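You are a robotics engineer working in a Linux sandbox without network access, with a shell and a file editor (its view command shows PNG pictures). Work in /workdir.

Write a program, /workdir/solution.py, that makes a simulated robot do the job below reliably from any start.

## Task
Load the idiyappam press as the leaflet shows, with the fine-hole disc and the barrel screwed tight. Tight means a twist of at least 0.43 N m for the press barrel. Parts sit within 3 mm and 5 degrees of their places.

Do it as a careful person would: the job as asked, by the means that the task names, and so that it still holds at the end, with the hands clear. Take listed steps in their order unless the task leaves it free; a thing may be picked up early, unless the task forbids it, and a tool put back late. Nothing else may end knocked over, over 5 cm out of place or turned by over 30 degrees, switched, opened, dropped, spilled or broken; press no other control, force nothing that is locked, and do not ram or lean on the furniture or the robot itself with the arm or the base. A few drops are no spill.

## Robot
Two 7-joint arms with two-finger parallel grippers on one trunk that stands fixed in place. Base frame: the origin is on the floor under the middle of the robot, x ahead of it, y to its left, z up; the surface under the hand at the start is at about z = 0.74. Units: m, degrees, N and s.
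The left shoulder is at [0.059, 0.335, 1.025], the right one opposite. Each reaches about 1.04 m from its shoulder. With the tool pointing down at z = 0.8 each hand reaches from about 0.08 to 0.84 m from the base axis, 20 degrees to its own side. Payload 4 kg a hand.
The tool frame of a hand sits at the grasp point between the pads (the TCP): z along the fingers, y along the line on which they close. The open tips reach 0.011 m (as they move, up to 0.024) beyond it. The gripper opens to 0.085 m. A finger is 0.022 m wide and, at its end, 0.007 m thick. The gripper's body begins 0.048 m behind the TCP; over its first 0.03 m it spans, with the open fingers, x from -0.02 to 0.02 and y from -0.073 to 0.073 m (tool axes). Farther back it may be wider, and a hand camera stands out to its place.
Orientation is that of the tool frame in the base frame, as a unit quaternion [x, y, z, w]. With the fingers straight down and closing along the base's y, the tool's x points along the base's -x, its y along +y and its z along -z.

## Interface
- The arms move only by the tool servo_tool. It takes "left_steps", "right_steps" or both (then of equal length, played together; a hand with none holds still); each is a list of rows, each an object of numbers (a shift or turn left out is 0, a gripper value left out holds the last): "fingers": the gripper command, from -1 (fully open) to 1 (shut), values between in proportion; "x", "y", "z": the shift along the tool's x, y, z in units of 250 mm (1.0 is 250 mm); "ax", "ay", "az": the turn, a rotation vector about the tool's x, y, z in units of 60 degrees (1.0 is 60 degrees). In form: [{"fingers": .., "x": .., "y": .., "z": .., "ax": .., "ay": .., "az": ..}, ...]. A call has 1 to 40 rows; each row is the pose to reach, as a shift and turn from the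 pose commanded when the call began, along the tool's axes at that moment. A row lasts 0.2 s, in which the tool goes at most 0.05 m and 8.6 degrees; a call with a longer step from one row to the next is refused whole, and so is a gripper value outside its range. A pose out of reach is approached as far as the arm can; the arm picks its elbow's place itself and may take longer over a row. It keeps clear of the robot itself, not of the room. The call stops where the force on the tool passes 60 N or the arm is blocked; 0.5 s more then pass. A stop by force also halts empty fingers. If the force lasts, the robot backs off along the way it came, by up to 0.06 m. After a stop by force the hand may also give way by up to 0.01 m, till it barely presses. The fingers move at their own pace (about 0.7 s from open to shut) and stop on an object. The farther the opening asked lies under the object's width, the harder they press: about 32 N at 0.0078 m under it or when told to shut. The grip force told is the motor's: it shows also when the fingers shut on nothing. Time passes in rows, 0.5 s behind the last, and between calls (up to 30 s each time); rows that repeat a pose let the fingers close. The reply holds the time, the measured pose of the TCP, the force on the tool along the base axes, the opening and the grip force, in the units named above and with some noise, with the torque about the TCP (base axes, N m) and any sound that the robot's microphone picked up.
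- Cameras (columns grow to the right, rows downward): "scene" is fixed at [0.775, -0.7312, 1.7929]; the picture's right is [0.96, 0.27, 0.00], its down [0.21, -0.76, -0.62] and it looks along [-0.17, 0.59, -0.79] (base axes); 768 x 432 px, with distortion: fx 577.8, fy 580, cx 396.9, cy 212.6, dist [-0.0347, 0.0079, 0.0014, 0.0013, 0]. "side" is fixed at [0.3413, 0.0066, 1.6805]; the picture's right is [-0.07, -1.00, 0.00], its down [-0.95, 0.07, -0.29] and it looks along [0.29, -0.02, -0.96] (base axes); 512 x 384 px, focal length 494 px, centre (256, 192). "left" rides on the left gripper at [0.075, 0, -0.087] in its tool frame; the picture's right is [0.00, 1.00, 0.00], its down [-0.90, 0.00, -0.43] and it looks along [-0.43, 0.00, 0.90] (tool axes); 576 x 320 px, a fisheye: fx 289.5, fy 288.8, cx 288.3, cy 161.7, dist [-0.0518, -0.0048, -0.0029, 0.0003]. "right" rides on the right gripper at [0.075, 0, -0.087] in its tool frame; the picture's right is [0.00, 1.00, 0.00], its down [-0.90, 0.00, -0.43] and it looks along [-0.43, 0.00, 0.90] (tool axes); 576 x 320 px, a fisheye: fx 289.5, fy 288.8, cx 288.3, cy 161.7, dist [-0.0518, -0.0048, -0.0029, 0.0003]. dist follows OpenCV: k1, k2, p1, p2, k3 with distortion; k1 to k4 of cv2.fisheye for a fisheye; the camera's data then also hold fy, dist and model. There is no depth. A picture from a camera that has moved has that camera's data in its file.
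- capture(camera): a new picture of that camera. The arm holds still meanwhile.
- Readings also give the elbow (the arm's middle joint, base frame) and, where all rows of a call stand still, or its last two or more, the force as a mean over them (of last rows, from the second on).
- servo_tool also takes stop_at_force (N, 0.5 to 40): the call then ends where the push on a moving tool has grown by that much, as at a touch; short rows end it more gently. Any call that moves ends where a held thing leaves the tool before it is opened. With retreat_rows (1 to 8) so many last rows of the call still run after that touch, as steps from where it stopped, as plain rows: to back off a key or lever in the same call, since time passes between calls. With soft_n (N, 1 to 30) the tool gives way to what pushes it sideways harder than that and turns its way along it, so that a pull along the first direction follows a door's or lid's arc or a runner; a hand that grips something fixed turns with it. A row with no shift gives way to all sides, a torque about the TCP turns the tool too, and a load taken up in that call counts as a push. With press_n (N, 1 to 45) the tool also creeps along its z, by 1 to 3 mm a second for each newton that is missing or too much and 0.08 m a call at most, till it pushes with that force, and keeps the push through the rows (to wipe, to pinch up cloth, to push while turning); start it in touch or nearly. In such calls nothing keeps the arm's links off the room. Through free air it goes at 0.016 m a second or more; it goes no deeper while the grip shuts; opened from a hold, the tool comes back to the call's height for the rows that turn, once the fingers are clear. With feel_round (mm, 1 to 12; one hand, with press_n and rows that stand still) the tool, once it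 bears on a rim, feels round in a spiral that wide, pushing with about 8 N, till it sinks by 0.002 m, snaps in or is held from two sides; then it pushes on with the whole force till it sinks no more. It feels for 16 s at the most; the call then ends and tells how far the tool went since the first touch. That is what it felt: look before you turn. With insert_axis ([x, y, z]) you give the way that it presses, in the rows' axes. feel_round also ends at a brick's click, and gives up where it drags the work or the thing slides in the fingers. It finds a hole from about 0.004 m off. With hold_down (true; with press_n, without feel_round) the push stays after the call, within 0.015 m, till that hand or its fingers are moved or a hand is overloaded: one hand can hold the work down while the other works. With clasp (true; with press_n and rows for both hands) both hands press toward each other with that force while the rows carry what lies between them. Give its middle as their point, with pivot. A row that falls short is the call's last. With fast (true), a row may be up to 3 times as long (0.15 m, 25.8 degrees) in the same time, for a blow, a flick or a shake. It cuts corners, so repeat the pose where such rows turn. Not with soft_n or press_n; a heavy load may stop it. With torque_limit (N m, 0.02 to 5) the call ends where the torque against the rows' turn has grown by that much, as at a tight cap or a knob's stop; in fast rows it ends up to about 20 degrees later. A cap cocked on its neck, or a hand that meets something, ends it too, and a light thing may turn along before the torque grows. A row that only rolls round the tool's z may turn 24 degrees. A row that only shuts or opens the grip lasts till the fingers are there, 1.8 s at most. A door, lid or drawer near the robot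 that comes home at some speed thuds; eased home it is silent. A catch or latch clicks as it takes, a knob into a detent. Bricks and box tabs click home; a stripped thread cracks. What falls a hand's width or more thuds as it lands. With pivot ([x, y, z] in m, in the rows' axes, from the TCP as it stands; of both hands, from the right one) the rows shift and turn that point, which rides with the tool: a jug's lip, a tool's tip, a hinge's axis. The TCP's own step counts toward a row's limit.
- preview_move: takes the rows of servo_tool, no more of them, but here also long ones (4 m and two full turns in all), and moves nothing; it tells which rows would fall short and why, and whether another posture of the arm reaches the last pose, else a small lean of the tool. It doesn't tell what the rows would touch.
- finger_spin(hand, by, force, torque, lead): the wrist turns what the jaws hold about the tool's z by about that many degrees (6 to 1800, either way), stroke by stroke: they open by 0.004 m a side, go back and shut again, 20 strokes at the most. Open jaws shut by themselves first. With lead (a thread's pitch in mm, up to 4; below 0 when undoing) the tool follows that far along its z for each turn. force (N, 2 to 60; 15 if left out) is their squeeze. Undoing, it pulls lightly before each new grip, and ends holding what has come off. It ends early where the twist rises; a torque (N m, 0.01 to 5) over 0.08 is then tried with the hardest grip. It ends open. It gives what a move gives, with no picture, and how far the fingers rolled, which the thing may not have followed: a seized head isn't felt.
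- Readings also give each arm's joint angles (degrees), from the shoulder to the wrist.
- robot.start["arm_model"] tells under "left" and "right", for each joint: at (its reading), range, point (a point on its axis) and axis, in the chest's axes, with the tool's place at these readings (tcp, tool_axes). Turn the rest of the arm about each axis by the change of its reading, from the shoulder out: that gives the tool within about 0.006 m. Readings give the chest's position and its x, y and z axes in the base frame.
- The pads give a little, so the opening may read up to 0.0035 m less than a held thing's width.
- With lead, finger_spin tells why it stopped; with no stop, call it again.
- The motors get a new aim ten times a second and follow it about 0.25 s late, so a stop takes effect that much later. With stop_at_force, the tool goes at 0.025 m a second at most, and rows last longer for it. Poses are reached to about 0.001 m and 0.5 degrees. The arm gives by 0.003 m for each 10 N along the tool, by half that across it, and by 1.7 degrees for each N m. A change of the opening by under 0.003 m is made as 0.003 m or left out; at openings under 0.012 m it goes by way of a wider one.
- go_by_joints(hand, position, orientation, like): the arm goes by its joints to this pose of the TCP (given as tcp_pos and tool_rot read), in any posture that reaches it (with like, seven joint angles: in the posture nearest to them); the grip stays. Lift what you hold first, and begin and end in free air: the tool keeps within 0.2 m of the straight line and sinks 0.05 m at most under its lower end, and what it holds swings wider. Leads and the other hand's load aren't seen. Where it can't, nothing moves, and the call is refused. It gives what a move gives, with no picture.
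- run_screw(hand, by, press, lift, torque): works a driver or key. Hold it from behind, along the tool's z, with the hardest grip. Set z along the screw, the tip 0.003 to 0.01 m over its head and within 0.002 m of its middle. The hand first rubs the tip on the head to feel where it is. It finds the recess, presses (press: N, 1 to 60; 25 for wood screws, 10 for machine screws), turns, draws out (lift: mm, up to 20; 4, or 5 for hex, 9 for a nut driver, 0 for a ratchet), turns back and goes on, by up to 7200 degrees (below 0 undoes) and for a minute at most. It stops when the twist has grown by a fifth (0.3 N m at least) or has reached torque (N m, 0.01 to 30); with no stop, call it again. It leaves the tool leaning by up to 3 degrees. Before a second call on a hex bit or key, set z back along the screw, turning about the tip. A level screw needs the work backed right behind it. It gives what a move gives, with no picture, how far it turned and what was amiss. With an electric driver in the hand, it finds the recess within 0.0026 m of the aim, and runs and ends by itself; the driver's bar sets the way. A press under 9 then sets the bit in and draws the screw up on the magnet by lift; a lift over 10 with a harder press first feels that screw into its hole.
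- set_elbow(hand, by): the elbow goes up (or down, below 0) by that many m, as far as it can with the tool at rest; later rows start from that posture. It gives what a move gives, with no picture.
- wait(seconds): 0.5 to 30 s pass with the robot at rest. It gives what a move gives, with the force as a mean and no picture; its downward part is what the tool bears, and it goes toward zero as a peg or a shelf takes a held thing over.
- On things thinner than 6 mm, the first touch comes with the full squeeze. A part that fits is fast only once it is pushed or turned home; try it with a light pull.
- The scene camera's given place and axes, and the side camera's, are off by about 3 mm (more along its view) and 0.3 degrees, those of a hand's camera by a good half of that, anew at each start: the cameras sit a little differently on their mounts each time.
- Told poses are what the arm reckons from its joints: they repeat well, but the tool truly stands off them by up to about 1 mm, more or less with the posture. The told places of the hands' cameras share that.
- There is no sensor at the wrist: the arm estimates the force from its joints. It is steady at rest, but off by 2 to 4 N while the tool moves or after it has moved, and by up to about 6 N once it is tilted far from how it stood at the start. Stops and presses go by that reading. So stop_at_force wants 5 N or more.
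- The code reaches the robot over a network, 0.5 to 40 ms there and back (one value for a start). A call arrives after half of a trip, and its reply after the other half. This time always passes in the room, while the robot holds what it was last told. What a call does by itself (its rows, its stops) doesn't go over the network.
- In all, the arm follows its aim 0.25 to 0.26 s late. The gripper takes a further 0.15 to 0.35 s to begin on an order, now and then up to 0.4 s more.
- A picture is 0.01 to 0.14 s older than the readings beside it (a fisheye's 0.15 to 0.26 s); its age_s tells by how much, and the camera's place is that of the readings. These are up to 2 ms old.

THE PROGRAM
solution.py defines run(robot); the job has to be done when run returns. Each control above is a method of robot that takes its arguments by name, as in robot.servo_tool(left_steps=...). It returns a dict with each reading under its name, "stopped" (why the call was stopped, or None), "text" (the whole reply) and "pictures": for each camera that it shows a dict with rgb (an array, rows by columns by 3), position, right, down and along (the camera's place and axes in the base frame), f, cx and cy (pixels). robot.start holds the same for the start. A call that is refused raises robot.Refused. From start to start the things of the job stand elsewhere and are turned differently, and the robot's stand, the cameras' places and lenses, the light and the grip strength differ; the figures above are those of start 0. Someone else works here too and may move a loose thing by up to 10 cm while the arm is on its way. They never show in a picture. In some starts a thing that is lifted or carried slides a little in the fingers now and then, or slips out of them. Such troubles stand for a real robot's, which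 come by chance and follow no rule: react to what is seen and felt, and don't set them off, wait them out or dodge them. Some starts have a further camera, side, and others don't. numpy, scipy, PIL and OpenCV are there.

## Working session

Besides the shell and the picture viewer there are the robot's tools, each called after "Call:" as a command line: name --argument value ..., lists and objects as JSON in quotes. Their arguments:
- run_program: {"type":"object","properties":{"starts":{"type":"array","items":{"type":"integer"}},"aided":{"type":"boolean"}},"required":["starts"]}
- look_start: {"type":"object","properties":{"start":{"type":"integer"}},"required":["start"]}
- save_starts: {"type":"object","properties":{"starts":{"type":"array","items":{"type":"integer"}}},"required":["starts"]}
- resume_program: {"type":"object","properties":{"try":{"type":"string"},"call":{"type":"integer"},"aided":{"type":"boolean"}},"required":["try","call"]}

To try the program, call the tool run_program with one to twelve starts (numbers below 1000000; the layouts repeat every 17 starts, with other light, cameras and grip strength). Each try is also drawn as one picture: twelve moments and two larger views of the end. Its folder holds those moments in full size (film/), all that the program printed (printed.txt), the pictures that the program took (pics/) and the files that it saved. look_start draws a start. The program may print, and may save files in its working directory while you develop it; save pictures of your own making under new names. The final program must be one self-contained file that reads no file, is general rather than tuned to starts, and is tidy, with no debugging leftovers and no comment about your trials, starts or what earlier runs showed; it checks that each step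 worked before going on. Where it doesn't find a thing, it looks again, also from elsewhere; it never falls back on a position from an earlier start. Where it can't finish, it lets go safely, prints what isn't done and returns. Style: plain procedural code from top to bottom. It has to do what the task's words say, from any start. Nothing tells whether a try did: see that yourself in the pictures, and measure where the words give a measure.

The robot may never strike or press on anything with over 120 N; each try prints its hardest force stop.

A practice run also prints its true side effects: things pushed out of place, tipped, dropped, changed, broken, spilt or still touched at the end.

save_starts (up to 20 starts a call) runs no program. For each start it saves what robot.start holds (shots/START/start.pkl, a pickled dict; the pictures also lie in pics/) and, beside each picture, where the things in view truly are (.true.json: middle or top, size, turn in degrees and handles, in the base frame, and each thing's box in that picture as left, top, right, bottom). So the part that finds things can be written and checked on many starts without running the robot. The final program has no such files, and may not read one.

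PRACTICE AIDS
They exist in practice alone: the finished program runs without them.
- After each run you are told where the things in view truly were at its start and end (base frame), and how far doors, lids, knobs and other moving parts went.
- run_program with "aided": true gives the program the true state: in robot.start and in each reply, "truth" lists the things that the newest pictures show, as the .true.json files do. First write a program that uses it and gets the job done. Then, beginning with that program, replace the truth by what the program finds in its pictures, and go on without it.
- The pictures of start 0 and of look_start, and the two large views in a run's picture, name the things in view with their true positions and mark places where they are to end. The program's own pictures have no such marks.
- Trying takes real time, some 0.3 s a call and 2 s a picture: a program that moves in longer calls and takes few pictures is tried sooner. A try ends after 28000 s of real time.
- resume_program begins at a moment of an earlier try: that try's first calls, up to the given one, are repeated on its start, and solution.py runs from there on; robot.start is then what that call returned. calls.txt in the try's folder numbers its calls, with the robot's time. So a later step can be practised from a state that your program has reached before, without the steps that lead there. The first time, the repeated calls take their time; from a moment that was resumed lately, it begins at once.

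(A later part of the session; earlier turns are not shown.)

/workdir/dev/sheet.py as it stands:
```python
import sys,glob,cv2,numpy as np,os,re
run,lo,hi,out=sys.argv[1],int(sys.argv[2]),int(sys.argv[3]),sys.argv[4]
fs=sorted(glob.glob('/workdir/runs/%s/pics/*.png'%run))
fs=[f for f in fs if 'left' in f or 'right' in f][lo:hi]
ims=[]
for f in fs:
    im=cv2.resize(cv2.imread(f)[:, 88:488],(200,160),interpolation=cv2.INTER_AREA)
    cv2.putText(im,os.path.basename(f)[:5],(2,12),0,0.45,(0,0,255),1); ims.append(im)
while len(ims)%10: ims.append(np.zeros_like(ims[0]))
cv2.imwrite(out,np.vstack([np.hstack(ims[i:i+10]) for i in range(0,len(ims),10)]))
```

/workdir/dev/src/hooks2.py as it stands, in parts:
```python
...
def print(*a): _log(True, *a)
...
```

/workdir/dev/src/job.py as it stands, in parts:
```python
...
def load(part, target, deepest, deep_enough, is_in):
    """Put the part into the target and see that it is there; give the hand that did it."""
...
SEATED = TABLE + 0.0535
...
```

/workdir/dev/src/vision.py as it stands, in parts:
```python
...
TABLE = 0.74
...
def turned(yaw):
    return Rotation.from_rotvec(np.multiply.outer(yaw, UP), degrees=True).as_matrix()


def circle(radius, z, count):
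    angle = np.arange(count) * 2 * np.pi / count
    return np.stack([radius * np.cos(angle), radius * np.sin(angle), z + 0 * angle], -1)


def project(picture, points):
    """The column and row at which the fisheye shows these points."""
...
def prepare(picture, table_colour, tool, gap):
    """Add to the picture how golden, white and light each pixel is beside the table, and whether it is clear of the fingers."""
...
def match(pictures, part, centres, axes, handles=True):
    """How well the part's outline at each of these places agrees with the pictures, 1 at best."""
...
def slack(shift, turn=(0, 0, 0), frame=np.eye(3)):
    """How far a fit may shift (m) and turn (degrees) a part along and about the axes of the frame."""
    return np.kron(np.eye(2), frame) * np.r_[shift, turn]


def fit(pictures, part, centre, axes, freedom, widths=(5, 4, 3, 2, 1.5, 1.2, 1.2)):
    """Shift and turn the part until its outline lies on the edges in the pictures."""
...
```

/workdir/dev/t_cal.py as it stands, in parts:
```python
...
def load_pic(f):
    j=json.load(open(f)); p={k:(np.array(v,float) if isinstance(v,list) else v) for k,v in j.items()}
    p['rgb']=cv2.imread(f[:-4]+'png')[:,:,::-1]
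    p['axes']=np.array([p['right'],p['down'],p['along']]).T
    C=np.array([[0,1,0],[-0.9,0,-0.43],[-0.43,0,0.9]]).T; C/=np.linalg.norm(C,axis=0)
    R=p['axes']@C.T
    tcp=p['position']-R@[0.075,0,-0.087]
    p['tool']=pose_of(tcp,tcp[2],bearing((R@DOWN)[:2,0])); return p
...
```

Call:
run_program --starts '[236,237,238,239,240,241,242,243,244,245,246,247]'

```text
start 236: the program ran to its end; ended at 549 s after 402 calls; force stops 0; side effects: none; picture: runs/077_start236/film.png
truly, at the start (base frame, m): press ring middle [0.684, 0.081, 0.751], turned -100.0 degrees; fine-hole disc middle [0.645, 0.326, 0.757], turned -95.0 degrees; dough roll middle [0.642, -0.075, 0.77], turned -87.0 degrees; press plunger middle [0.744, -0.11, 0.795], turned -87.0 degrees; press barrel middle [0.749, 0.317, 0.791], turned -95.0 degrees; green tray middle [0.699, -0.112, 0.745], turned -87.0 degrees; slot disc middle [0.639, 0.257, 0.757], turned -95.0 degrees; star disc middle [0.651, 0.396, 0.757], turned -95.0 degrees; blue tray middle [0.699, 0.322, 0.748], turned -95.0 degrees
truly, at the end (base frame, m): press ring middle [0.468, -0.01, 0.751], turned 136.0 degrees; fine-hole disc middle [0.468, -0.011, 0.745], turned 164.0 degrees; dough roll middle [0.468, -0.009, 0.772], turned -89.0 degrees; press plunger middle [0.468, -0.01, 0.849], turned -55.0 degrees; press barrel middle [0.468, -0.01, 0.794], turned 124.0 degrees; slot disc middle [0.639, 0.257, 0.757], turned -95.0 degrees; star disc middle [0.651, 0.396, 0.757], turned -95.0 degrees; blue tray middle [0.699, 0.322, 0.748], turned -95.0 degrees; green tray middle [0.699, -0.112, 0.745], turned -87.0 degrees
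The barrel is tight, at a twist of 0.85 N m.
The press is loaded.

start 237: the program ran to its end; ended at 567 s after 411 calls; force stops 0; side effects: none; picture: runs/077_start237/film.png
truly, at the start (base frame, m): press ring middle [0.568, 0.011, 0.751], turned -83.0 degrees; fine-hole disc middle [0.552, 0.23, 0.757], turned -87.0 degrees; dough roll middle [0.564, -0.14, 0.77], turned -93.0 degrees; press plunger middle [0.661, -0.186, 0.795], turned -93.0 degrees; press barrel middle [0.657, 0.236, 0.791], turned -87.0 degrees; star disc middle [0.549, 0.3, 0.757], turned -87.0 degrees; slot disc middle [0.556, 0.16, 0.757], turned -87.0 degrees; green tray middle [0.617, -0.183, 0.745], turned -93.0 degrees; blue tray middle [0.607, 0.233, 0.748], turned -87.0 degrees
truly, at the end (base frame, m): press ring middle [0.457, -0.009, 0.751], turned 137.0 degrees; fine-hole disc middle [0.457, -0.009, 0.745], turned 161.0 degrees; dough roll middle [0.457, -0.009, 0.772], turned -93.0 degrees; press plunger middle [0.457, -0.009, 0.849], turned -62.0 degrees; press barrel middle [0.457, -0.009, 0.794], turned 117.0 degrees; star disc middle [0.549, 0.3, 0.757], turned -87.0 degrees; slot disc middle [0.556, 0.16, 0.757], turned -87.0 degrees; blue tray middle [0.607, 0.233, 0.748], turned -87.0 degrees; green tray middle [0.617, -0.183, 0.745], turned -93.0 degrees
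The barrel is tight, at a twist of 0.74 N m.
The press is loaded.

start 238: the program ran to its end; ended at 526 s after 381 calls; force stops 0; side effects: none; picture: runs/077_start238/film.png
truly, at the start (base frame, m): press ring middle [0.661, 0.002, 0.751], turned -84.0 degrees; fine-hole disc middle [0.603, 0.219, 0.757], turned -95.0 degrees; dough roll middle [0.621, -0.192, 0.77], turned -91.0 degrees; press plunger middle [0.72, -0.233, 0.795], turned -91.0 degrees; press barrel middle [0.707, 0.21, 0.791], turned -95.0 degrees; slot disc middle [0.597, 0.149, 0.757], turned -95.0 degrees; star disc middle [0.609, 0.289, 0.757], turned -95.0 degrees; blue tray middle [0.657, 0.214, 0.748], turned -95.0 degrees; green tray middle [0.675, -0.232, 0.745], turned -91.0 degrees
truly, at the end (base frame, m): press ring middle [0.458, -0.008, 0.751], turned 137.0 degrees; fine-hole disc middle [0.458, -0.007, 0.745], turned 157.0 degrees; dough roll middle [0.457, -0.009, 0.772], turned -93.0 degrees; press plunger middle [0.457, -0.008, 0.849], turned -61.0 degrees; press barrel middle [0.458, -0.008, 0.794], turned 118.0 degrees; star disc middle [0.609, 0.289, 0.757], turned -95.0 degrees; slot disc middle [0.597, 0.149, 0.757], turned -95.0 degrees; blue tray middle [0.658, 0.214, 0.748], turned -95.0 degrees; green tray middle [0.675, -0.232, 0.745], turned -91.0 degrees
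The barrel is tight, at a twist of 1.03 N m.
The press is loaded.

start 239: the program ran to its end; ended at 574 s after 417 calls; force stops 0; side effects: none; picture: runs/077_start239/film.png
truly, at the start (base frame, m): press ring middle [0.598, -0.039, 0.751], turned -112.0 degrees; fine-hole disc middle [0.551, 0.213, 0.757], turned -95.0 degrees; dough roll middle [0.561, -0.189, 0.77], turned -102.0 degrees; press plunger middle [0.65, -0.248, 0.795], turned -102.0 degrees; press barrel middle [0.656, 0.203, 0.791], turned -95.0 degrees; green tray middle [0.606, -0.239, 0.745], turned -102.0 degrees; slot disc middle [0.545, 0.143, 0.757], turned -95.0 degrees; star disc middle [0.557, 0.282, 0.757], turned -95.0 degrees; blue tray middle [0.606, 0.208, 0.748], turned -95.0 degrees
truly, at the end (base frame, m): press ring middle [0.467, -0.006, 0.751], turned 104.0 degrees; fine-hole disc middle [0.466, -0.006, 0.745], turned 153.0 degrees; dough roll middle [0.467, -0.006, 0.772], turned -100.0 degrees; press plunger middle [0.467, -0.007, 0.849], turned -67.0 degrees; press barrel middle [0.467, -0.006, 0.794], turned 113.0 degrees; slot disc middle [0.545, 0.143, 0.757], turned -95.0 degrees; green tray middle [0.606, -0.239, 0.745], turned -102.0 degrees; blue tray middle [0.606, 0.208, 0.748], turned -95.0 degrees
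The barrel is tight, at a twist of 0.80 N m.
The press is loaded.

start 240: the program ran to its end; ended at 516 s after 368 calls; force stops 0; side effects: none; picture: runs/077_start240/film.png
truly, at the start (base frame, m): press ring middle [0.597, 0.052, 0.751], turned -105.0 degrees; fine-hole disc middle [0.566, 0.242, 0.757], turned -91.0 degrees; dough roll middle [0.559, -0.142, 0.77], turned -92.0 degrees; press plunger middle [0.657, -0.186, 0.795], turned -92.0 degrees; press barrel middle [0.671, 0.24, 0.791], turned -91.0 degrees; star disc middle [0.567, 0.312, 0.757], turned -91.0 degrees; blue tray middle [0.621, 0.241, 0.748], turned -91.0 degrees; slot disc middle [0.564, 0.172, 0.757], turned -91.0 degrees; green tray middle [0.612, -0.184, 0.745], turned -92.0 degrees; leaflet middle [0.866, 0.045, 0.873], turned -94.0 degrees
truly, at the end (base frame, m): press ring middle [0.448, 0.0, 0.751], turned 116.0 degrees; fine-hole disc middle [0.449, 0.001, 0.745], turned 159.0 degrees; dough roll middle [0.448, 0.001, 0.772], turned -93.0 degrees; press plunger middle [0.448, 0.0, 0.849], turned -62.0 degrees; press barrel middle [0.448, 0.0, 0.794], turned 117.0 degrees; star disc middle [0.567, 0.312, 0.757], turned -91.0 degrees; slot disc middle [0.564, 0.172, 0.757], turned -91.0 degrees; blue tray middle [0.621, 0.241, 0.748], turned -91.0 degrees; green tray middle [0.612, -0.184, 0.745], turned -92.0 degrees
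The barrel is tight, at a twist of 0.78 N m.
The press is loaded.

start 241: the program ran to its end; ended at 518 s after 373 calls; force stops 0; side effects: none; picture: runs/077_start241/film.png
truly, at the start (base frame, m): press ring middle [0.652, -0.071, 0.751], turned -88.0 degrees; fine-hole disc middle [0.593, 0.16, 0.757], turned -88.0 degrees; dough roll middle [0.603, -0.259, 0.77], turned -95.0 degrees; press plunger middle [0.699, -0.308, 0.795], turned -95.0 degrees; press barrel middle [0.698, 0.163, 0.791], turned -88.0 degrees; star disc middle [0.59, 0.23, 0.757], turned -88.0 degrees; green tray middle [0.654, -0.304, 0.745], turned -95.0 degrees; slot disc middle [0.595, 0.09, 0.757], turned -88.0 degrees; blue tray middle [0.648, 0.162, 0.748], turned -88.0 degrees
truly, at the end (base frame, m): press ring middle [0.466, -0.01, 0.751], turned 133.0 degrees; fine-hole disc middle [0.466, -0.011, 0.745], turned 163.0 degrees; dough roll middle [0.466, -0.01, 0.772], turned -94.0 degrees; press plunger middle [0.466, -0.01, 0.849], turned -61.0 degrees; press barrel middle [0.466, -0.01, 0.794], turned 117.0 degrees; star disc middle [0.591, 0.23, 0.757], turned -88.0 degrees; green tray middle [0.654, -0.304, 0.745], turned -95.0 degrees; blue tray middle [0.648, 0.162, 0.748], turned -88.0 degrees; slot disc middle [0.595, 0.09, 0.757], turned -88.0 degrees
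The barrel is tight, at a twist of 0.71 N m.
The press is loaded.

start 242: the program ran to its end; ended at 519 s after 371 calls; force stops 0; side effects: none; picture: runs/077_start242/film.png
truly, at the start (base frame, m): press ring middle [0.645, 0.004, 0.751], turned -89.0 degrees; fine-hole disc middle [0.602, 0.178, 0.757], turned -80.0 degrees; dough roll middle [0.603, -0.19, 0.77], turned -88.0 degrees; press plunger middle [0.704, -0.226, 0.795], turned -88.0 degrees; press barrel middle [0.705, 0.196, 0.791], turned -80.0 degrees; star disc middle [0.59, 0.247, 0.757], turned -80.0 degrees; green tray middle [0.659, -0.228, 0.745], turned -88.0 degrees; slot disc middle [0.614, 0.109, 0.757], turned -80.0 degrees; blue tray middle [0.656, 0.187, 0.748], turned -80.0 degrees; leaflet middle [0.904, -0.029, 0.873], turned -88.0 degrees
truly, at the end (base frame, m): press ring middle [0.46, -0.004, 0.751], turned 137.0 degrees; fine-hole disc middle [0.46, -0.004, 0.745], turned 161.0 degrees; dough roll middle [0.46, -0.003, 0.772], turned -96.0 degrees; press plunger middle [0.46, -0.004, 0.849], turned -56.0 degrees; press barrel middle [0.46, -0.004, 0.794], turned 123.0 degrees; star disc middle [0.59, 0.247, 0.757], turned -80.0 degrees; green tray middle [0.659, -0.228, 0.745], turned -88.0 degrees; blue tray middle [0.656, 0.187, 0.748], turned -80.0 degrees; slot disc middle [0.614, 0.109, 0.757], turned -80.0 degrees
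The barrel is tight, at a twist of 0.89 N m.
The press is loaded.

start 243: the program ran to its end; ended at 676 s after 474 calls; force stops 0; side effects: none; picture: runs/077_start243/film.png
truly, at the start (base frame, m): press ring middle [0.645, 0.0, 0.751], turned -82.0 degrees; fine-hole disc middle [0.596, 0.191, 0.757], turned -76.0 degrees; dough roll middle [0.612, -0.196, 0.77], turned -88.0 degrees; press plunger middle [0.714, -0.232, 0.795], turned -88.0 degrees; press barrel middle [0.698, 0.216, 0.791], turned -76.0 degrees; slot disc middle [0.613, 0.123, 0.757], turned -76.0 degrees; star disc middle [0.579, 0.259, 0.757], turned -76.0 degrees; blue tray middle [0.649, 0.204, 0.748], turned -76.0 degrees; green tray middle [0.669, -0.234, 0.745], turned -88.0 degrees
truly, at the end (base frame, m): press ring middle [0.457, -0.021, 0.751], turned 158.0 degrees; fine-hole disc middle [0.458, -0.021, 0.745], turned 173.0 degrees; dough roll middle [0.458, -0.022, 0.772], turned -96.0 degrees; press plunger middle [0.457, -0.021, 0.849], turned -47.0 degrees; press barrel middle [0.457, -0.021, 0.794], turned 133.0 degrees; blue tray middle [0.649, 0.204, 0.748], turned -76.0 degrees; slot disc middle [0.613, 0.123, 0.757], turned -76.0 degrees; green tray middle [0.669, -0.234, 0.745], turned -88.0 degrees
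The barrel is tight, at a twist of 0.86 N m.
The press is loaded.

start 244: the program ran to its end; ended at 534 s after 389 calls; force stops 0; side effects: none; picture: runs/077_start244/film.png
truly, at the start (base frame, m): press ring middle [0.711, -0.038, 0.751], turned -109.0 degrees; fine-hole disc middle [0.65, 0.216, 0.757], turned -105.0 degrees; dough roll middle [0.667, -0.18, 0.77], turned -93.0 degrees; press plunger middle [0.765, -0.226, 0.795], turned -93.0 degrees; press barrel middle [0.751, 0.189, 0.791], turned -105.0 degrees; green tray middle [0.72, -0.224, 0.745], turned -93.0 degrees; slot disc middle [0.631, 0.148, 0.757], turned -105.0 degrees; star disc middle [0.668, 0.284, 0.757], turned -105.0 degrees; blue tray middle [0.703, 0.202, 0.748], turned -105.0 degrees
truly, at the end (base frame, m): press ring middle [0.458, -0.002, 0.751], turned 116.0 degrees; fine-hole disc middle [0.458, -0.003, 0.745], turned 163.0 degrees; dough roll middle [0.458, 0.0, 0.772], turned -93.0 degrees; press plunger middle [0.458, -0.001, 0.849], turned -57.0 degrees; press barrel middle [0.458, -0.002, 0.794], turned 122.0 degrees; star disc middle [0.668, 0.284, 0.757], turned -105.0 degrees; slot disc middle [0.631, 0.149, 0.757], turned -105.0 degrees; blue tray middle [0.703, 0.202, 0.748], turned -105.0 degrees; green tray middle [0.72, -0.224, 0.745], turned -93.0 degrees
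The barrel is tight, at a twist of 0.88 N m.
The press is loaded.

start 245: the program ran to its end; ended at 517 s after 370 calls; force stops 0; side effects: none; picture: runs/077_start245/film.png
truly, at the start (base frame, m): press ring middle [0.577, -0.037, 0.751], turned -115.0 degrees; fine-hole disc middle [0.556, 0.187, 0.757], turned -87.0 degrees; dough roll middle [0.564, -0.188, 0.77], turned -100.0 degrees; press plunger middle [0.656, -0.244, 0.795], turned -100.0 degrees; press barrel middle [0.66, 0.192, 0.791], turned -87.0 degrees; green tray middle [0.612, -0.237, 0.745], turned -100.0 degrees; slot disc middle [0.559, 0.117, 0.757], turned -87.0 degrees; star disc middle [0.552, 0.257, 0.757], turned -87.0 degrees; blue tray middle [0.61, 0.19, 0.748], turned -87.0 degrees
truly, at the end (base frame, m): press ring middle [0.456, -0.001, 0.751], turned 114.0 degrees; fine-hole disc middle [0.456, -0.002, 0.745], turned 165.0 degrees; dough roll middle [0.456, -0.001, 0.772], turned -95.0 degrees; press plunger middle [0.457, -0.002, 0.849], turned -53.0 degrees; press barrel middle [0.456, -0.001, 0.794], turned 125.0 degrees; star disc middle [0.552, 0.257, 0.757], turned -87.0 degrees; green tray middle [0.612, -0.237, 0.745], turned -100.0 degrees; blue tray middle [0.611, 0.19, 0.748], turned -87.0 degrees; slot disc middle [0.559, 0.117, 0.757], turned -87.0 degrees
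The barrel is tight, at a twist of 0.89 N m.
The press is loaded.

start 246: the program ran to its end; ended at 638 s after 467 calls; force stops 0; side effects: none; picture: runs/077_start246/film.png
truly, at the start (base frame, m): press ring middle [0.66, -0.072, 0.751], turned -95.0 degrees; fine-hole disc middle [0.59, 0.14, 0.757], turned -97.0 degrees; dough roll middle [0.603, -0.249, 0.77], turned -91.0 degrees; press plunger middle [0.702, -0.29, 0.795], turned -91.0 degrees; press barrel middle [0.694, 0.128, 0.791], turned -97.0 degrees; star disc middle [0.598, 0.21, 0.757], turned -97.0 degrees; green tray middle [0.657, -0.29, 0.745], turned -91.0 degrees; slot disc middle [0.581, 0.071, 0.757], turned -97.0 degrees; blue tray middle [0.644, 0.134, 0.748], turned -97.0 degrees
truly, at the end (base frame, m): press ring middle [0.454, -0.003, 0.751], turned 135.0 degrees; fine-hole disc middle [0.455, -0.002, 0.745], turned 166.0 degrees; dough roll middle [0.456, -0.001, 0.772], turned -94.0 degrees; press plunger middle [0.454, -0.003, 0.849], turned -54.0 degrees; press barrel middle [0.454, -0.003, 0.794], turned 125.0 degrees; star disc middle [0.598, 0.21, 0.757], turned -97.0 degrees; green tray middle [0.657, -0.29, 0.745], turned -91.0 degrees; slot disc middle [0.581, 0.071, 0.757], turned -97.0 degrees; blue tray middle [0.644, 0.134, 0.748], turned -97.0 degrees
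The barrel is tight, at a twist of 1.07 N m.
The press is loaded.

start 247: the program ran to its end; ended at 613 s after 449 calls; force stops 0; side effects: none; picture: runs/077_start247/film.png
truly, at the start (base frame, m): press ring middle [0.652, 0.046, 0.751], turned -77.0 degrees; fine-hole disc middle [0.607, 0.253, 0.757], turned -86.0 degrees; dough roll middle [0.612, -0.149, 0.77], turned -101.0 degrees; press plunger middle [0.702, -0.208, 0.795], turned -101.0 degrees; press barrel middle [0.712, 0.261, 0.791], turned -86.0 degrees; star disc middle [0.602, 0.323, 0.757], turned -86.0 degrees; slot disc middle [0.613, 0.184, 0.757], turned -86.0 degrees; blue tray middle [0.662, 0.257, 0.748], turned -86.0 degrees; green tray middle [0.658, -0.199, 0.745], turned -101.0 degrees
truly, at the end (base frame, m): press ring middle [0.459, -0.011, 0.751], turned 158.0 degrees; fine-hole disc middle [0.459, -0.01, 0.745], turned 165.0 degrees; dough roll middle [0.459, -0.01, 0.772], turned -101.0 degrees; press plunger middle [0.459, -0.011, 0.849], turned -54.0 degrees; press barrel middle [0.459, -0.011, 0.794], turned 125.0 degrees; star disc middle [0.603, 0.323, 0.757], turned -86.0 degrees; slot disc middle [0.613, 0.183, 0.757], turned -86.0 degrees; blue tray middle [0.663, 0.257, 0.748], turned -86.0 degrees; green tray middle [0.658, -0.199, 0.745], turned -101.0 degrees
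The barrel is tight, at a twist of 0.91 N m.
The press is loaded.
```

```bash
cd /workdir; python - <<'E'
import glob,json,os,numpy as np
for d in sorted(glob.glob('/workdir/runs/077_start*')):
    fs=sorted(glob.glob(d+'/pics/*_left.json')+glob.glob(d+'/pics/*_right.json'))
    high=[os.path.basename(f)[:5] for f in fs if json.load(open(f))['position'][2]>1.045 and int(os.path.basename(f)[:3])>14]
    print(d[-3:],len(fs),'high views (hunts):',high)
E
python dev/sheet.py 077_start246 6 130 dev/s246.png; ls runs/077_start246/film
```

```text
236 104 high views (hunts): ['041_l', '043_l']
237 100 high views (hunts): ['090_l', '093_l']
238 94 high views (hunts): []
239 106 high views (hunts): ['094_l', '097_l']
240 88 high views (hunts): []
241 93 high views (hunts): []
242 91 high views (hunts): []
243 109 high views (hunts): ['076_r', '078_r']
244 99 high views (hunts): []
245 92 high views (hunts): []
246 115 high views (hunts): ['091_l', '094_l', '463_r', '465_r']
247 120 high views (hunts): ['025_l', '027_l', '184_l', '186_l', '448_r', '450_r']
00_0s.png
01_33s.png
02_70s.png
03_98s.png
04_124s.png
05_154s.png
06_215s.png
07_269s.png
08_334s.png
09_415s.png
10_568s.png
11_638s.png
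```

View /workdir/dev/s246.png

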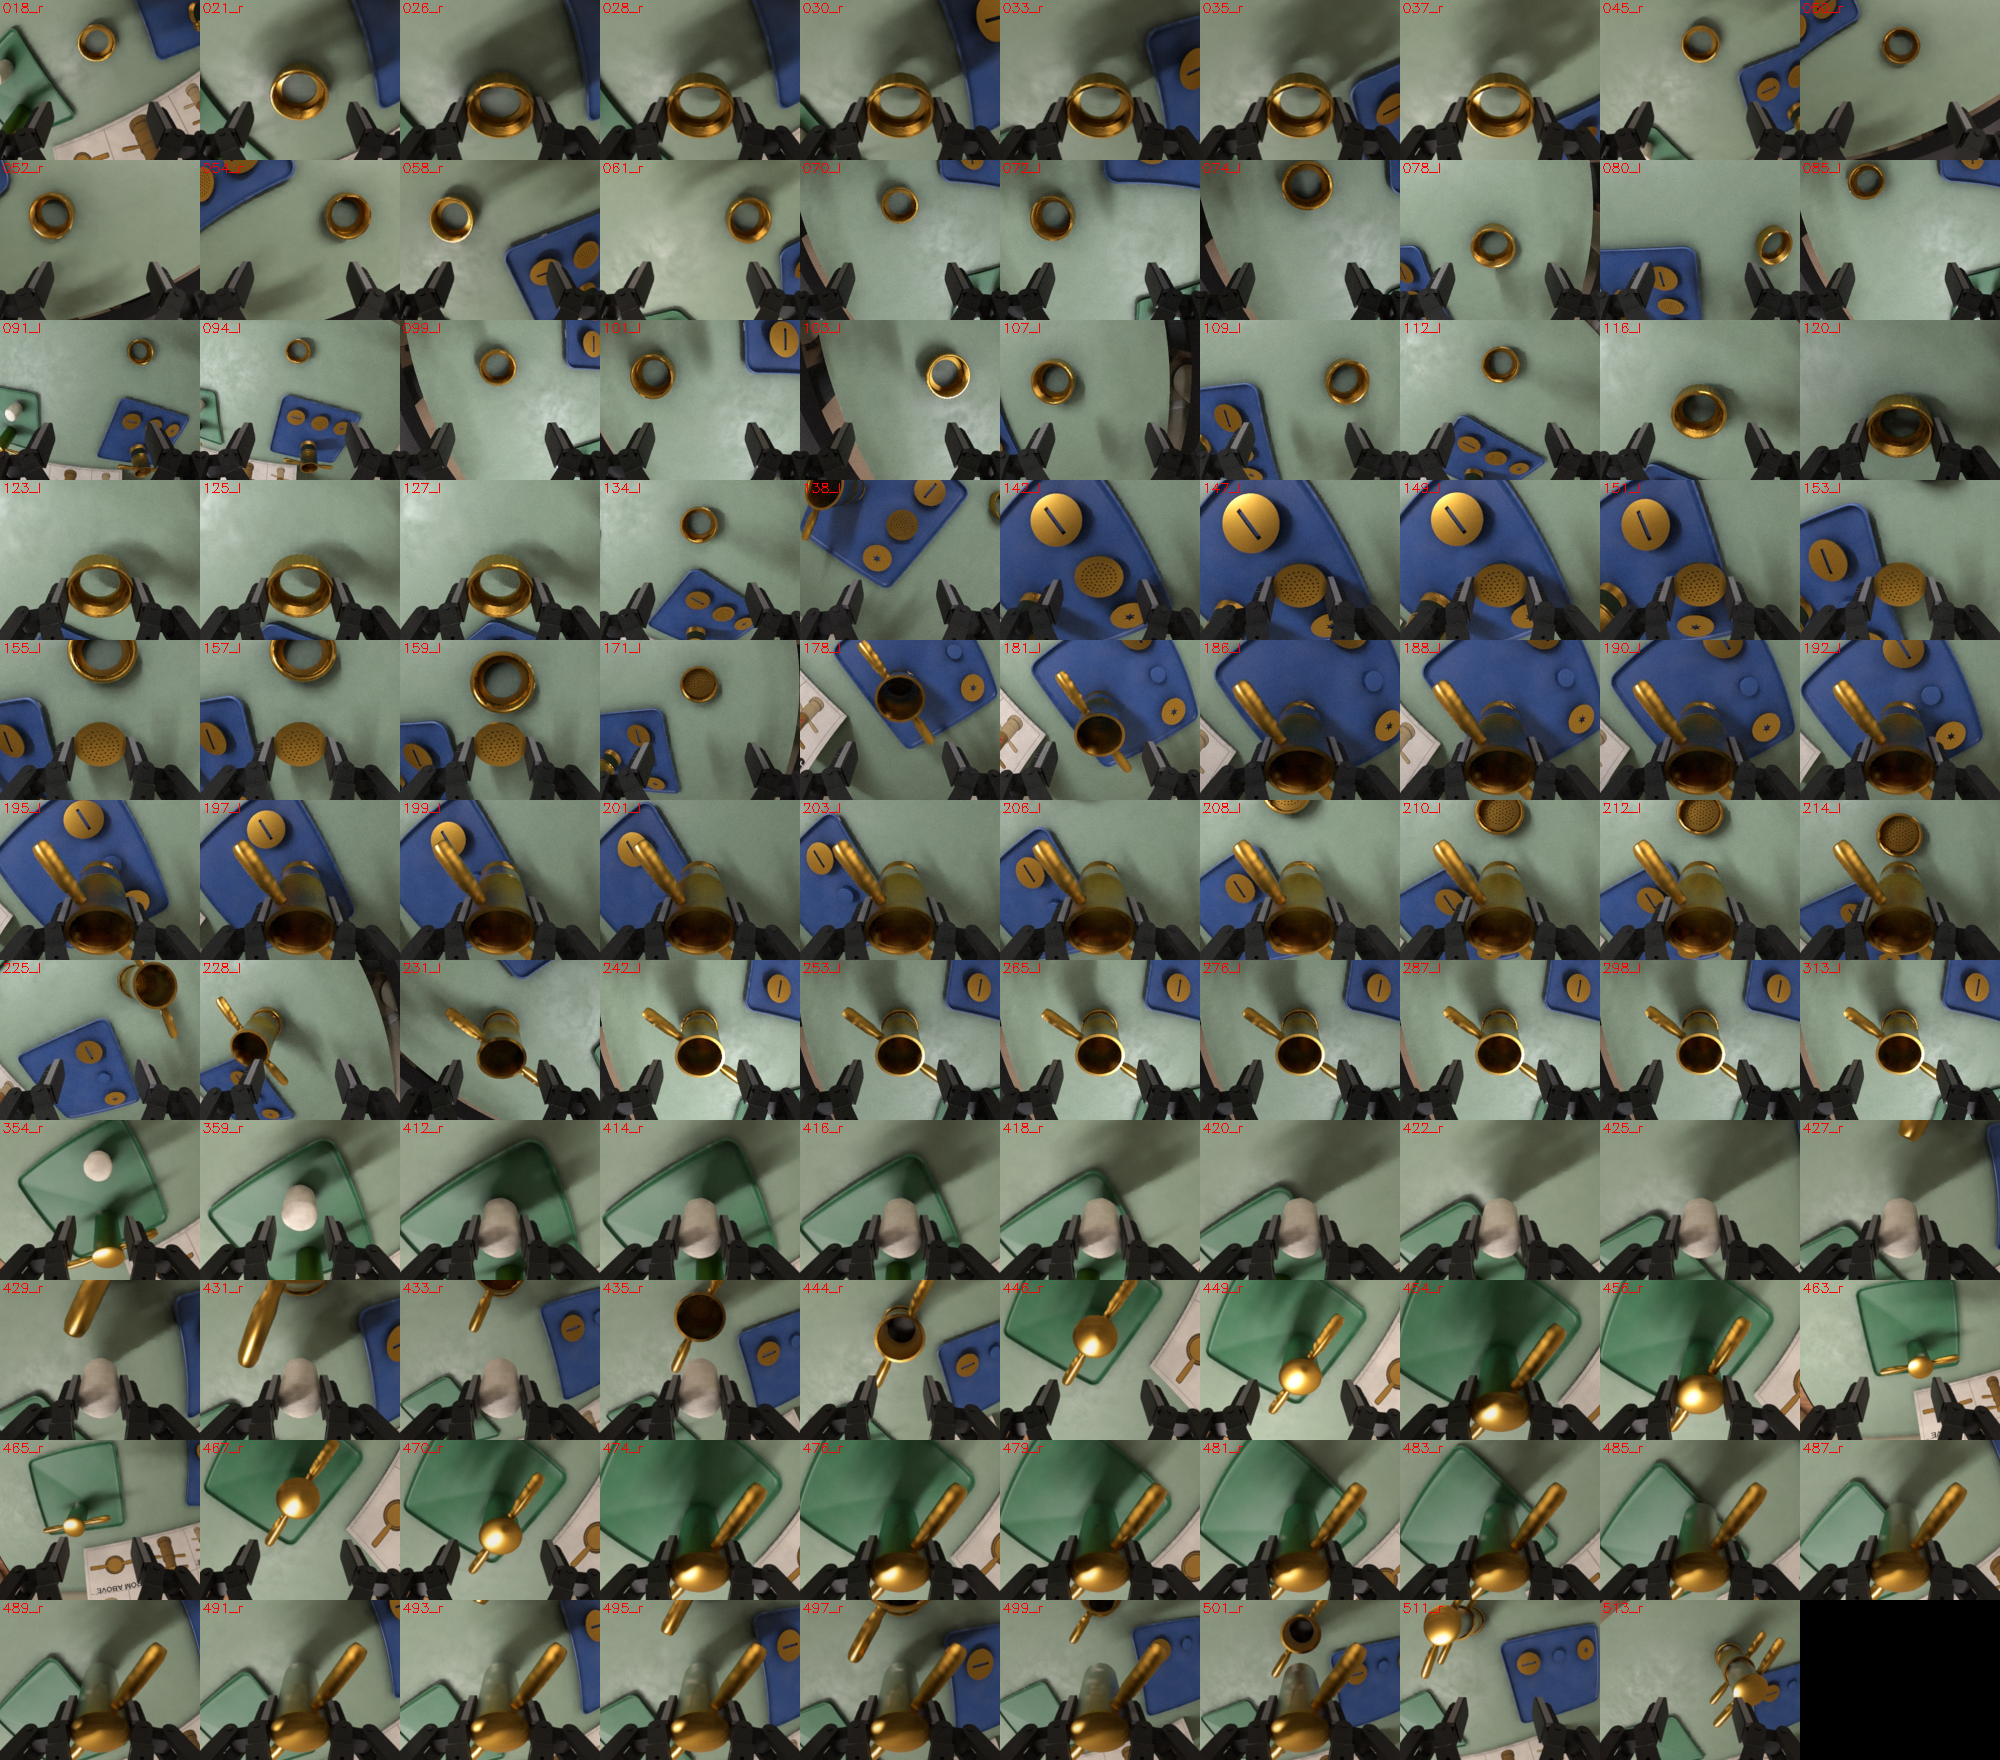

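```bash
cd /workdir; cat runs/077_start246/printed.txt; python - <<'E'
import glob,pickle,numpy as np,collections
out=[]
for f in sorted(glob.glob('runs/0[4-7]*/data.pkl')):
    try: D=pickle.load(open(f,'rb'))
    except Exception as e: continue
    if not D or not D[-1].get('all_truth'): continue
    t=D[-1]['all_truth']
    if not all(k in t for k in ('dough','barrel','plunger')): continue
    if abs(t['plunger']['centre'][2]-0.849)>0.002 or abs(t['dough']['centre'][2]-0.772)>0.002: continue
    d=np.round((np.array(t['dough']['centre'])-t['barrel']['centre'])[:2]*1000).astype(int)
    first=[x for x in D if 'dough_is_in' in x['tag'] and 'dough' in x['all_truth']]
    e=np.round((np.array(first[0]['all_truth']['dough']['centre'])-first[0]['all_truth']['barrel']['centre'])[:2]*1000).astype(int) if first else None
    out.append((f[5:19],d,e,t['dough']['tilt']))
A=np.array([o[1] for o in out]); print(len(A),A.mean(0),A.std(0),collections.Counter(np.round(np.linalg.norm(A,axis=1),1).tolist()))
print([o for o in out if np.linalg.norm(o[1])>=2]); print(t['dough'],t['barrel'])
E
```

```text
The barrel is tight, at a twist of 1.07 N m.
The press is loaded.
141 [-0.11347518  0.43262411] [0.85959085 0.96245081] Counter({1.0: 46, 1.4: 38, 0.0: 31, 2.2: 11, 2.0: 10, 3.2: 3, 2.8: 2})
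[('047_start100/d', array([-1, -3]), array([-1, -3]), 0), ('047_start123/d', array([-1, -3]), array([-1, -3]), 0), ('047_start125/d', array([0, 2]), array([0, 2]), 0), ('047_start129/d', array([-2,  0]), array([-2,  0]), 0), ('050_start137/d', array([-1,  2]), array([-1,  2]), 0), ('050_start140/d', array([-1,  2]), array([-1,  2]), 0), ('050_start142/d', array([-2, -1]), array([-2, -1]), 0), ('050_start147/d', array([1, 2]), array([1, 2]), 0), ('051_start150/d', array([1, 2]), array([1, 2]), 0), ('051_start158/d', array([-2,  0]), array([-2,  0]), 0), ('052_start154/d', array([0, 2]), array([0, 2]), 0), ('052_start166/d', array([0, 2]), array([0, 2]), 0), ('054_start173/d', array([-2,  1]), array([-2,  1]), 0), ('054_start181/d', array([-1,  2]), array([-1,  2]), 0), ('056_start195/d', array([ 0, -2]), array([ 0, -2]), 0), ('057_start183/d', array([1, 3]), array([1, 3]), 0), ('058_start1016/', array([-2,  0]), array([-2,  0]), 0), ('058_start1023/', array([-2,  1]), array([-2,  1]), 0), ('063_start1018/', array([2, 2]), array([2, 2]), 0), ('071_start1085/', array([0, 2]), array([0, 2]), 0), ('071_start1088/', array([2, 2]), array([2, 2]), 0), ('071_start1091/', array([1, 2]), array([2, 2]), 0), ('072_start1097/', array([1, 2]), array([1, 2]), 0), ('072_start1098/', array([0, 2]), array([0, 2]), 0), ('072_start1101/', array([1, 2]), array([1, 2]), 0), ('072_start1102/', array([2, 0]), array([2, 0]), 0)]
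{'name': 'dough roll', 'centre': [0.607, -0.187, 0.77], 'size': [0.038, 0.038, 0.052], 'yaw': -99.0, 'tilt': 0, 'foot_top_z': [0.744, 0.796]} {'name': 'press barrel', 'centre': [0.709, 0.202, 0.791], 'size': [0.149, 0.05, 0.095], 'yaw': -94.0, 'tilt': 0, 'foot_top_z': [0.744, 0.839]}
```

```bash
cd /workdir; cat > dev/t_doughoff.py <<'E'
import glob,pickle,numpy as np,re
np.set_printoptions(suppress=True,precision=2,linewidth=200)
rows=[]
num=lambda s:np.array(s.split(),float)
for f in sorted(glob.glob('runs/0[5-7]*/data.pkl')):
    if int(f[5:8])<50 or f[5:8] in ('070',): continue
    D=pickle.load(open(f,'rb'))
    first=[x for x in D if 'dough_is_in' in x['tag'] and 'dough' in x.get('all_truth',{})]
    if not first: continue
    t=first[-1]['all_truth']
    if abs(t['dough']['centre'][2]-0.772)>0.002: continue
    d=(np.array(t['dough']['centre'])-t['barrel']['centre'])[:2]*1000
    pe=he=None
    for l in open(f.replace('data.pkl','full.txt')):
        m=re.match(r'SEEN \d+ press 0.012 \[.*?\] err \[(.*?)\]',l)
        if m: pe=num(m[1])
        m=re.match(r'HELD \d+ dough True \[.*?\] err \[(.*?)\] foot err \[(.*?)\] yaw err \S+ tilt ([\d.]+)/(\d+) m (\S+) off \[(.*?)\]',l)
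        if m: he=np.r_[num(m[1]),num(m[2]),float(m[3]),float(m[4]),num(m[6])]
        if l.startswith('LOWERED dough'): keep=(pe,he)
    if keep[0] is None: continue
    rows.append(np.r_[int(f[5:8]),d,keep[0][:2],keep[1]])
A=np.array(rows); print(len(A))
names='run dx dy pressx pressy hx hy hz footx footy tilt ttilt ox oy oz'.split()
for sel in (A[:,0]<58,A[:,0]>=58):
    print(sel.sum()); print(' '.join('%s %.2f±%.2f'%(n,m,s) for n,m,s in zip(names,A[sel].mean(0),A[sel].std(0))))
for k,nm in ((0,'x'),(1,'y')):
    X=np.c_[np.ones(len(A)),A[:,3+k],A[:,5+k],A[:,8+k]-A[:,5+k]]
    s=np.linalg.lstsq(X,A[:,1+k],rcond=None)[0]; print(nm,s,np.std(A[:,1+k]-X@s))
print(A[np.linalg.norm(A[:,1:3],axis=1)>2.1])
E
python dev/t_doughoff.py
```

```text
127
81
run 53.59±2.45 dx -0.19±0.79 dy 0.38±0.92 pressx 0.06±0.61 pressy -0.01±0.63 hx -0.15±0.84 hy -0.09±0.61 hz -0.85±0.88 footx -0.08±1.02 footy -0.18±0.64 tilt 0.78±0.83 ttilt 0.86±0.94 ox -1.18±0.80 oy -0.17±0.46 oz 19.40±1.09
46
run 66.04±5.73 dx 0.09±1.02 dy 0.59±0.85 pressx -0.08±0.69 pressy 0.07±0.64 hx -0.50±0.74 hy -0.06±0.69 hz -0.72±0.87 footx -0.41±0.83 footy -0.17±0.71 tilt 0.52±0.41 ttilt 0.67±0.51 ox -0.97±0.81 oy -0.34±0.56 oz 19.67±1.06
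x [-0.22  0.5  -0.57 -0.32] 0.7640027268462368
y [ 0.4   0.19 -0.16 -0.44] 0.892043947744438
[[50.  -1.   2.   0.2 -0.7 -1.4  0.1  0.4 -0.3 -0.6  2.9  0.  -0.5 -0.3 17.6]
 [50.  -1.   2.   1.2  0.4 -0.5 -0.  -0.7  0.2 -0.7  2.1  1.  -0.1  0.3 19.1]
 [50.  -2.  -1.  -0.  -1.3  0.8 -0.5 -1.3  0.8 -0.5  0.1  1.  -2.4  0.4 19.8]
 [50.   1.   2.  -0.1  0.9  0.1  0.   0.   0.1 -0.3  0.7  0.  -0.6 -0.8 17.9]
 [51.   1.   2.   0.1  0.2 -0.3  0.4 -1.4 -0.4  0.3  0.3  1.  -1.  -0.6 19.1]
 [54.  -2.   1.  -0.1  0.7  0.2  0.6 -0.9  0.6  0.4  1.1  1.  -0.4  0.1 18.5]
 [54.  -1.   2.  -0.1 -0.2  0.4 -0.5 -0.2  0.5 -0.5  0.3  1.  -0.9  0.1 18. ]
 [56.   1.   2.  -0.7  1.1 -1.9  0.3 -0.3 -2.3  0.3  0.8  1.  -0.8 -0.7 20. ]
 [57.   1.   3.   0.   0.7 -2.  -0.8  0.6 -1.9 -1.   0.3  1.   0.2 -0.6 18.5]
 [58.  -2.   1.  -1.   0.9 -0.8  0.6 -1.9 -0.7  0.6  0.2  1.  -0.9 -0.2 21.1]
 [63.   2.   2.   0.3 -0.5  0.4 -0.4 -0.4  0.5 -0.7  0.8  0.  -1.  -0.3 19.6]
 [71.   2.   2.   1.   1.  -1.3  1.2  1.2 -1.2  1.1  0.4  1.   0.5 -0.4 17.3]
 [71.   2.   2.   0.6  0.7 -1.5  0.2  0.5 -1.7  0.2  0.5  1.  -0.4 -0.6 18.4]
 [72.   1.   2.   0.6 -0.5 -1.1  0.  -0.7 -1.  -0.1  0.3  1.  -0.6 -0.6 19.1]
 [72.   1.   2.   0.6  0.  -0.5  0.1 -0.1 -0.5 -0.   0.3  1.  -0.9 -0.6 18.9]]
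```

```bash
cd /workdir; cat > dev/t_bore.py <<'E'
import glob,json,os,cv2,numpy as np
exec(open('/workdir/dev/t_cal.py').read().split('for d in sorted')[0])
tiles=[]
for run,xy,yaw,true in (('246',(0.454,-0.003),125,(2,2)),('244',(0.458,-0.002),122,(0,2)),('245',(0.456,-0.001),125,(0,0)),('242',(0.46,-0.004),123,(0,1)),('238',(0.458,-0.008),118,(-1,-1))):
    ps=[(f,load_pic(f)) for f in sorted(glob.glob('/workdir/runs/077_start%s/pics/*_right.json'%run))[1:]]
    p0=ps[0][1]; strip=np.stack(np.meshgrid(np.linspace(0.42,0.47,8),np.linspace(0.1,-0.2,30),[TABLE]),-1)
    u,v=(w.round().astype(int).ravel() for w in project(p0,strip)); T=np.median(p0['rgb'][v.clip(0,319),u.clip(0,575)],0)
    f,p=[(f,p) for f,p in ps if int(os.path.basename(f)[:3])>300 and 0.89<p['tool'][2]<0.91 and np.linalg.norm(p['tool'][:2]-xy)<0.04][0]
    prepare(p,T,p['tool'],0.043)
    c,a=fit([p],'press',np.r_[xy,SEATED],turned(yaw),slack((0.005,0.005,0),(0,0,5)))
    g=np.stack(np.meshgrid(np.linspace(-0.03,0.03,300),np.linspace(0.03,-0.03,300),[0.0]),-1)[:,:,0]+np.r_[c[:2],0.797]
    u,v=project(p,g); im=cv2.remap(np.ascontiguousarray(p['rgb'][:,:,::-1]),u.astype('f4'),v.astype('f4'),cv2.INTER_CUBIC)
    im=np.clip(im*4.0,0,255).astype(np.uint8)
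    for r,col in ((0.0185,(0,255,0)),(0.0215,(0,0,255))):
        for t in range(0,360,12): cv2.circle(im,(int(150+r*5000*np.cos(np.radians(t))),int(150+r*5000*np.sin(np.radians(t)))),1,col,-1)
    cv2.putText(im,'%s %s %s'%(run,os.path.basename(f)[:3],true),(4,14),0,0.5,(255,0,0),2); tiles.append(im)
top=np.hstack(tiles)
rows=[]
for run,lo,hi in (('236',24,52),('237',70,100),('239',72,100),('243',58,90),('247',17,36),('247',160,196),('247',425,458)):
    fs=[f for f in sorted(glob.glob('/workdir/runs/077_start%s/pics/*.png'%run)) if lo<=int(os.path.basename(f)[:3])<=hi][:10]
    ims=[]
    for f in fs:
        im=cv2.resize(cv2.imread(f)[:,88:488],(150,120),interpolation=cv2.INTER_AREA); cv2.putText(im,run+' '+os.path.basename(f)[:5],(2,12),0,0.45,(0,0,255),1); ims.append(im)
    while len(ims)<10: ims.append(np.zeros((120,150,3),np.uint8))
    rows.append(np.hstack(ims))
cv2.imwrite('/workdir/dev/tmp.png',np.vstack([top]+rows))
E
python dev/t_bore.py
```

```text
(no output)
```

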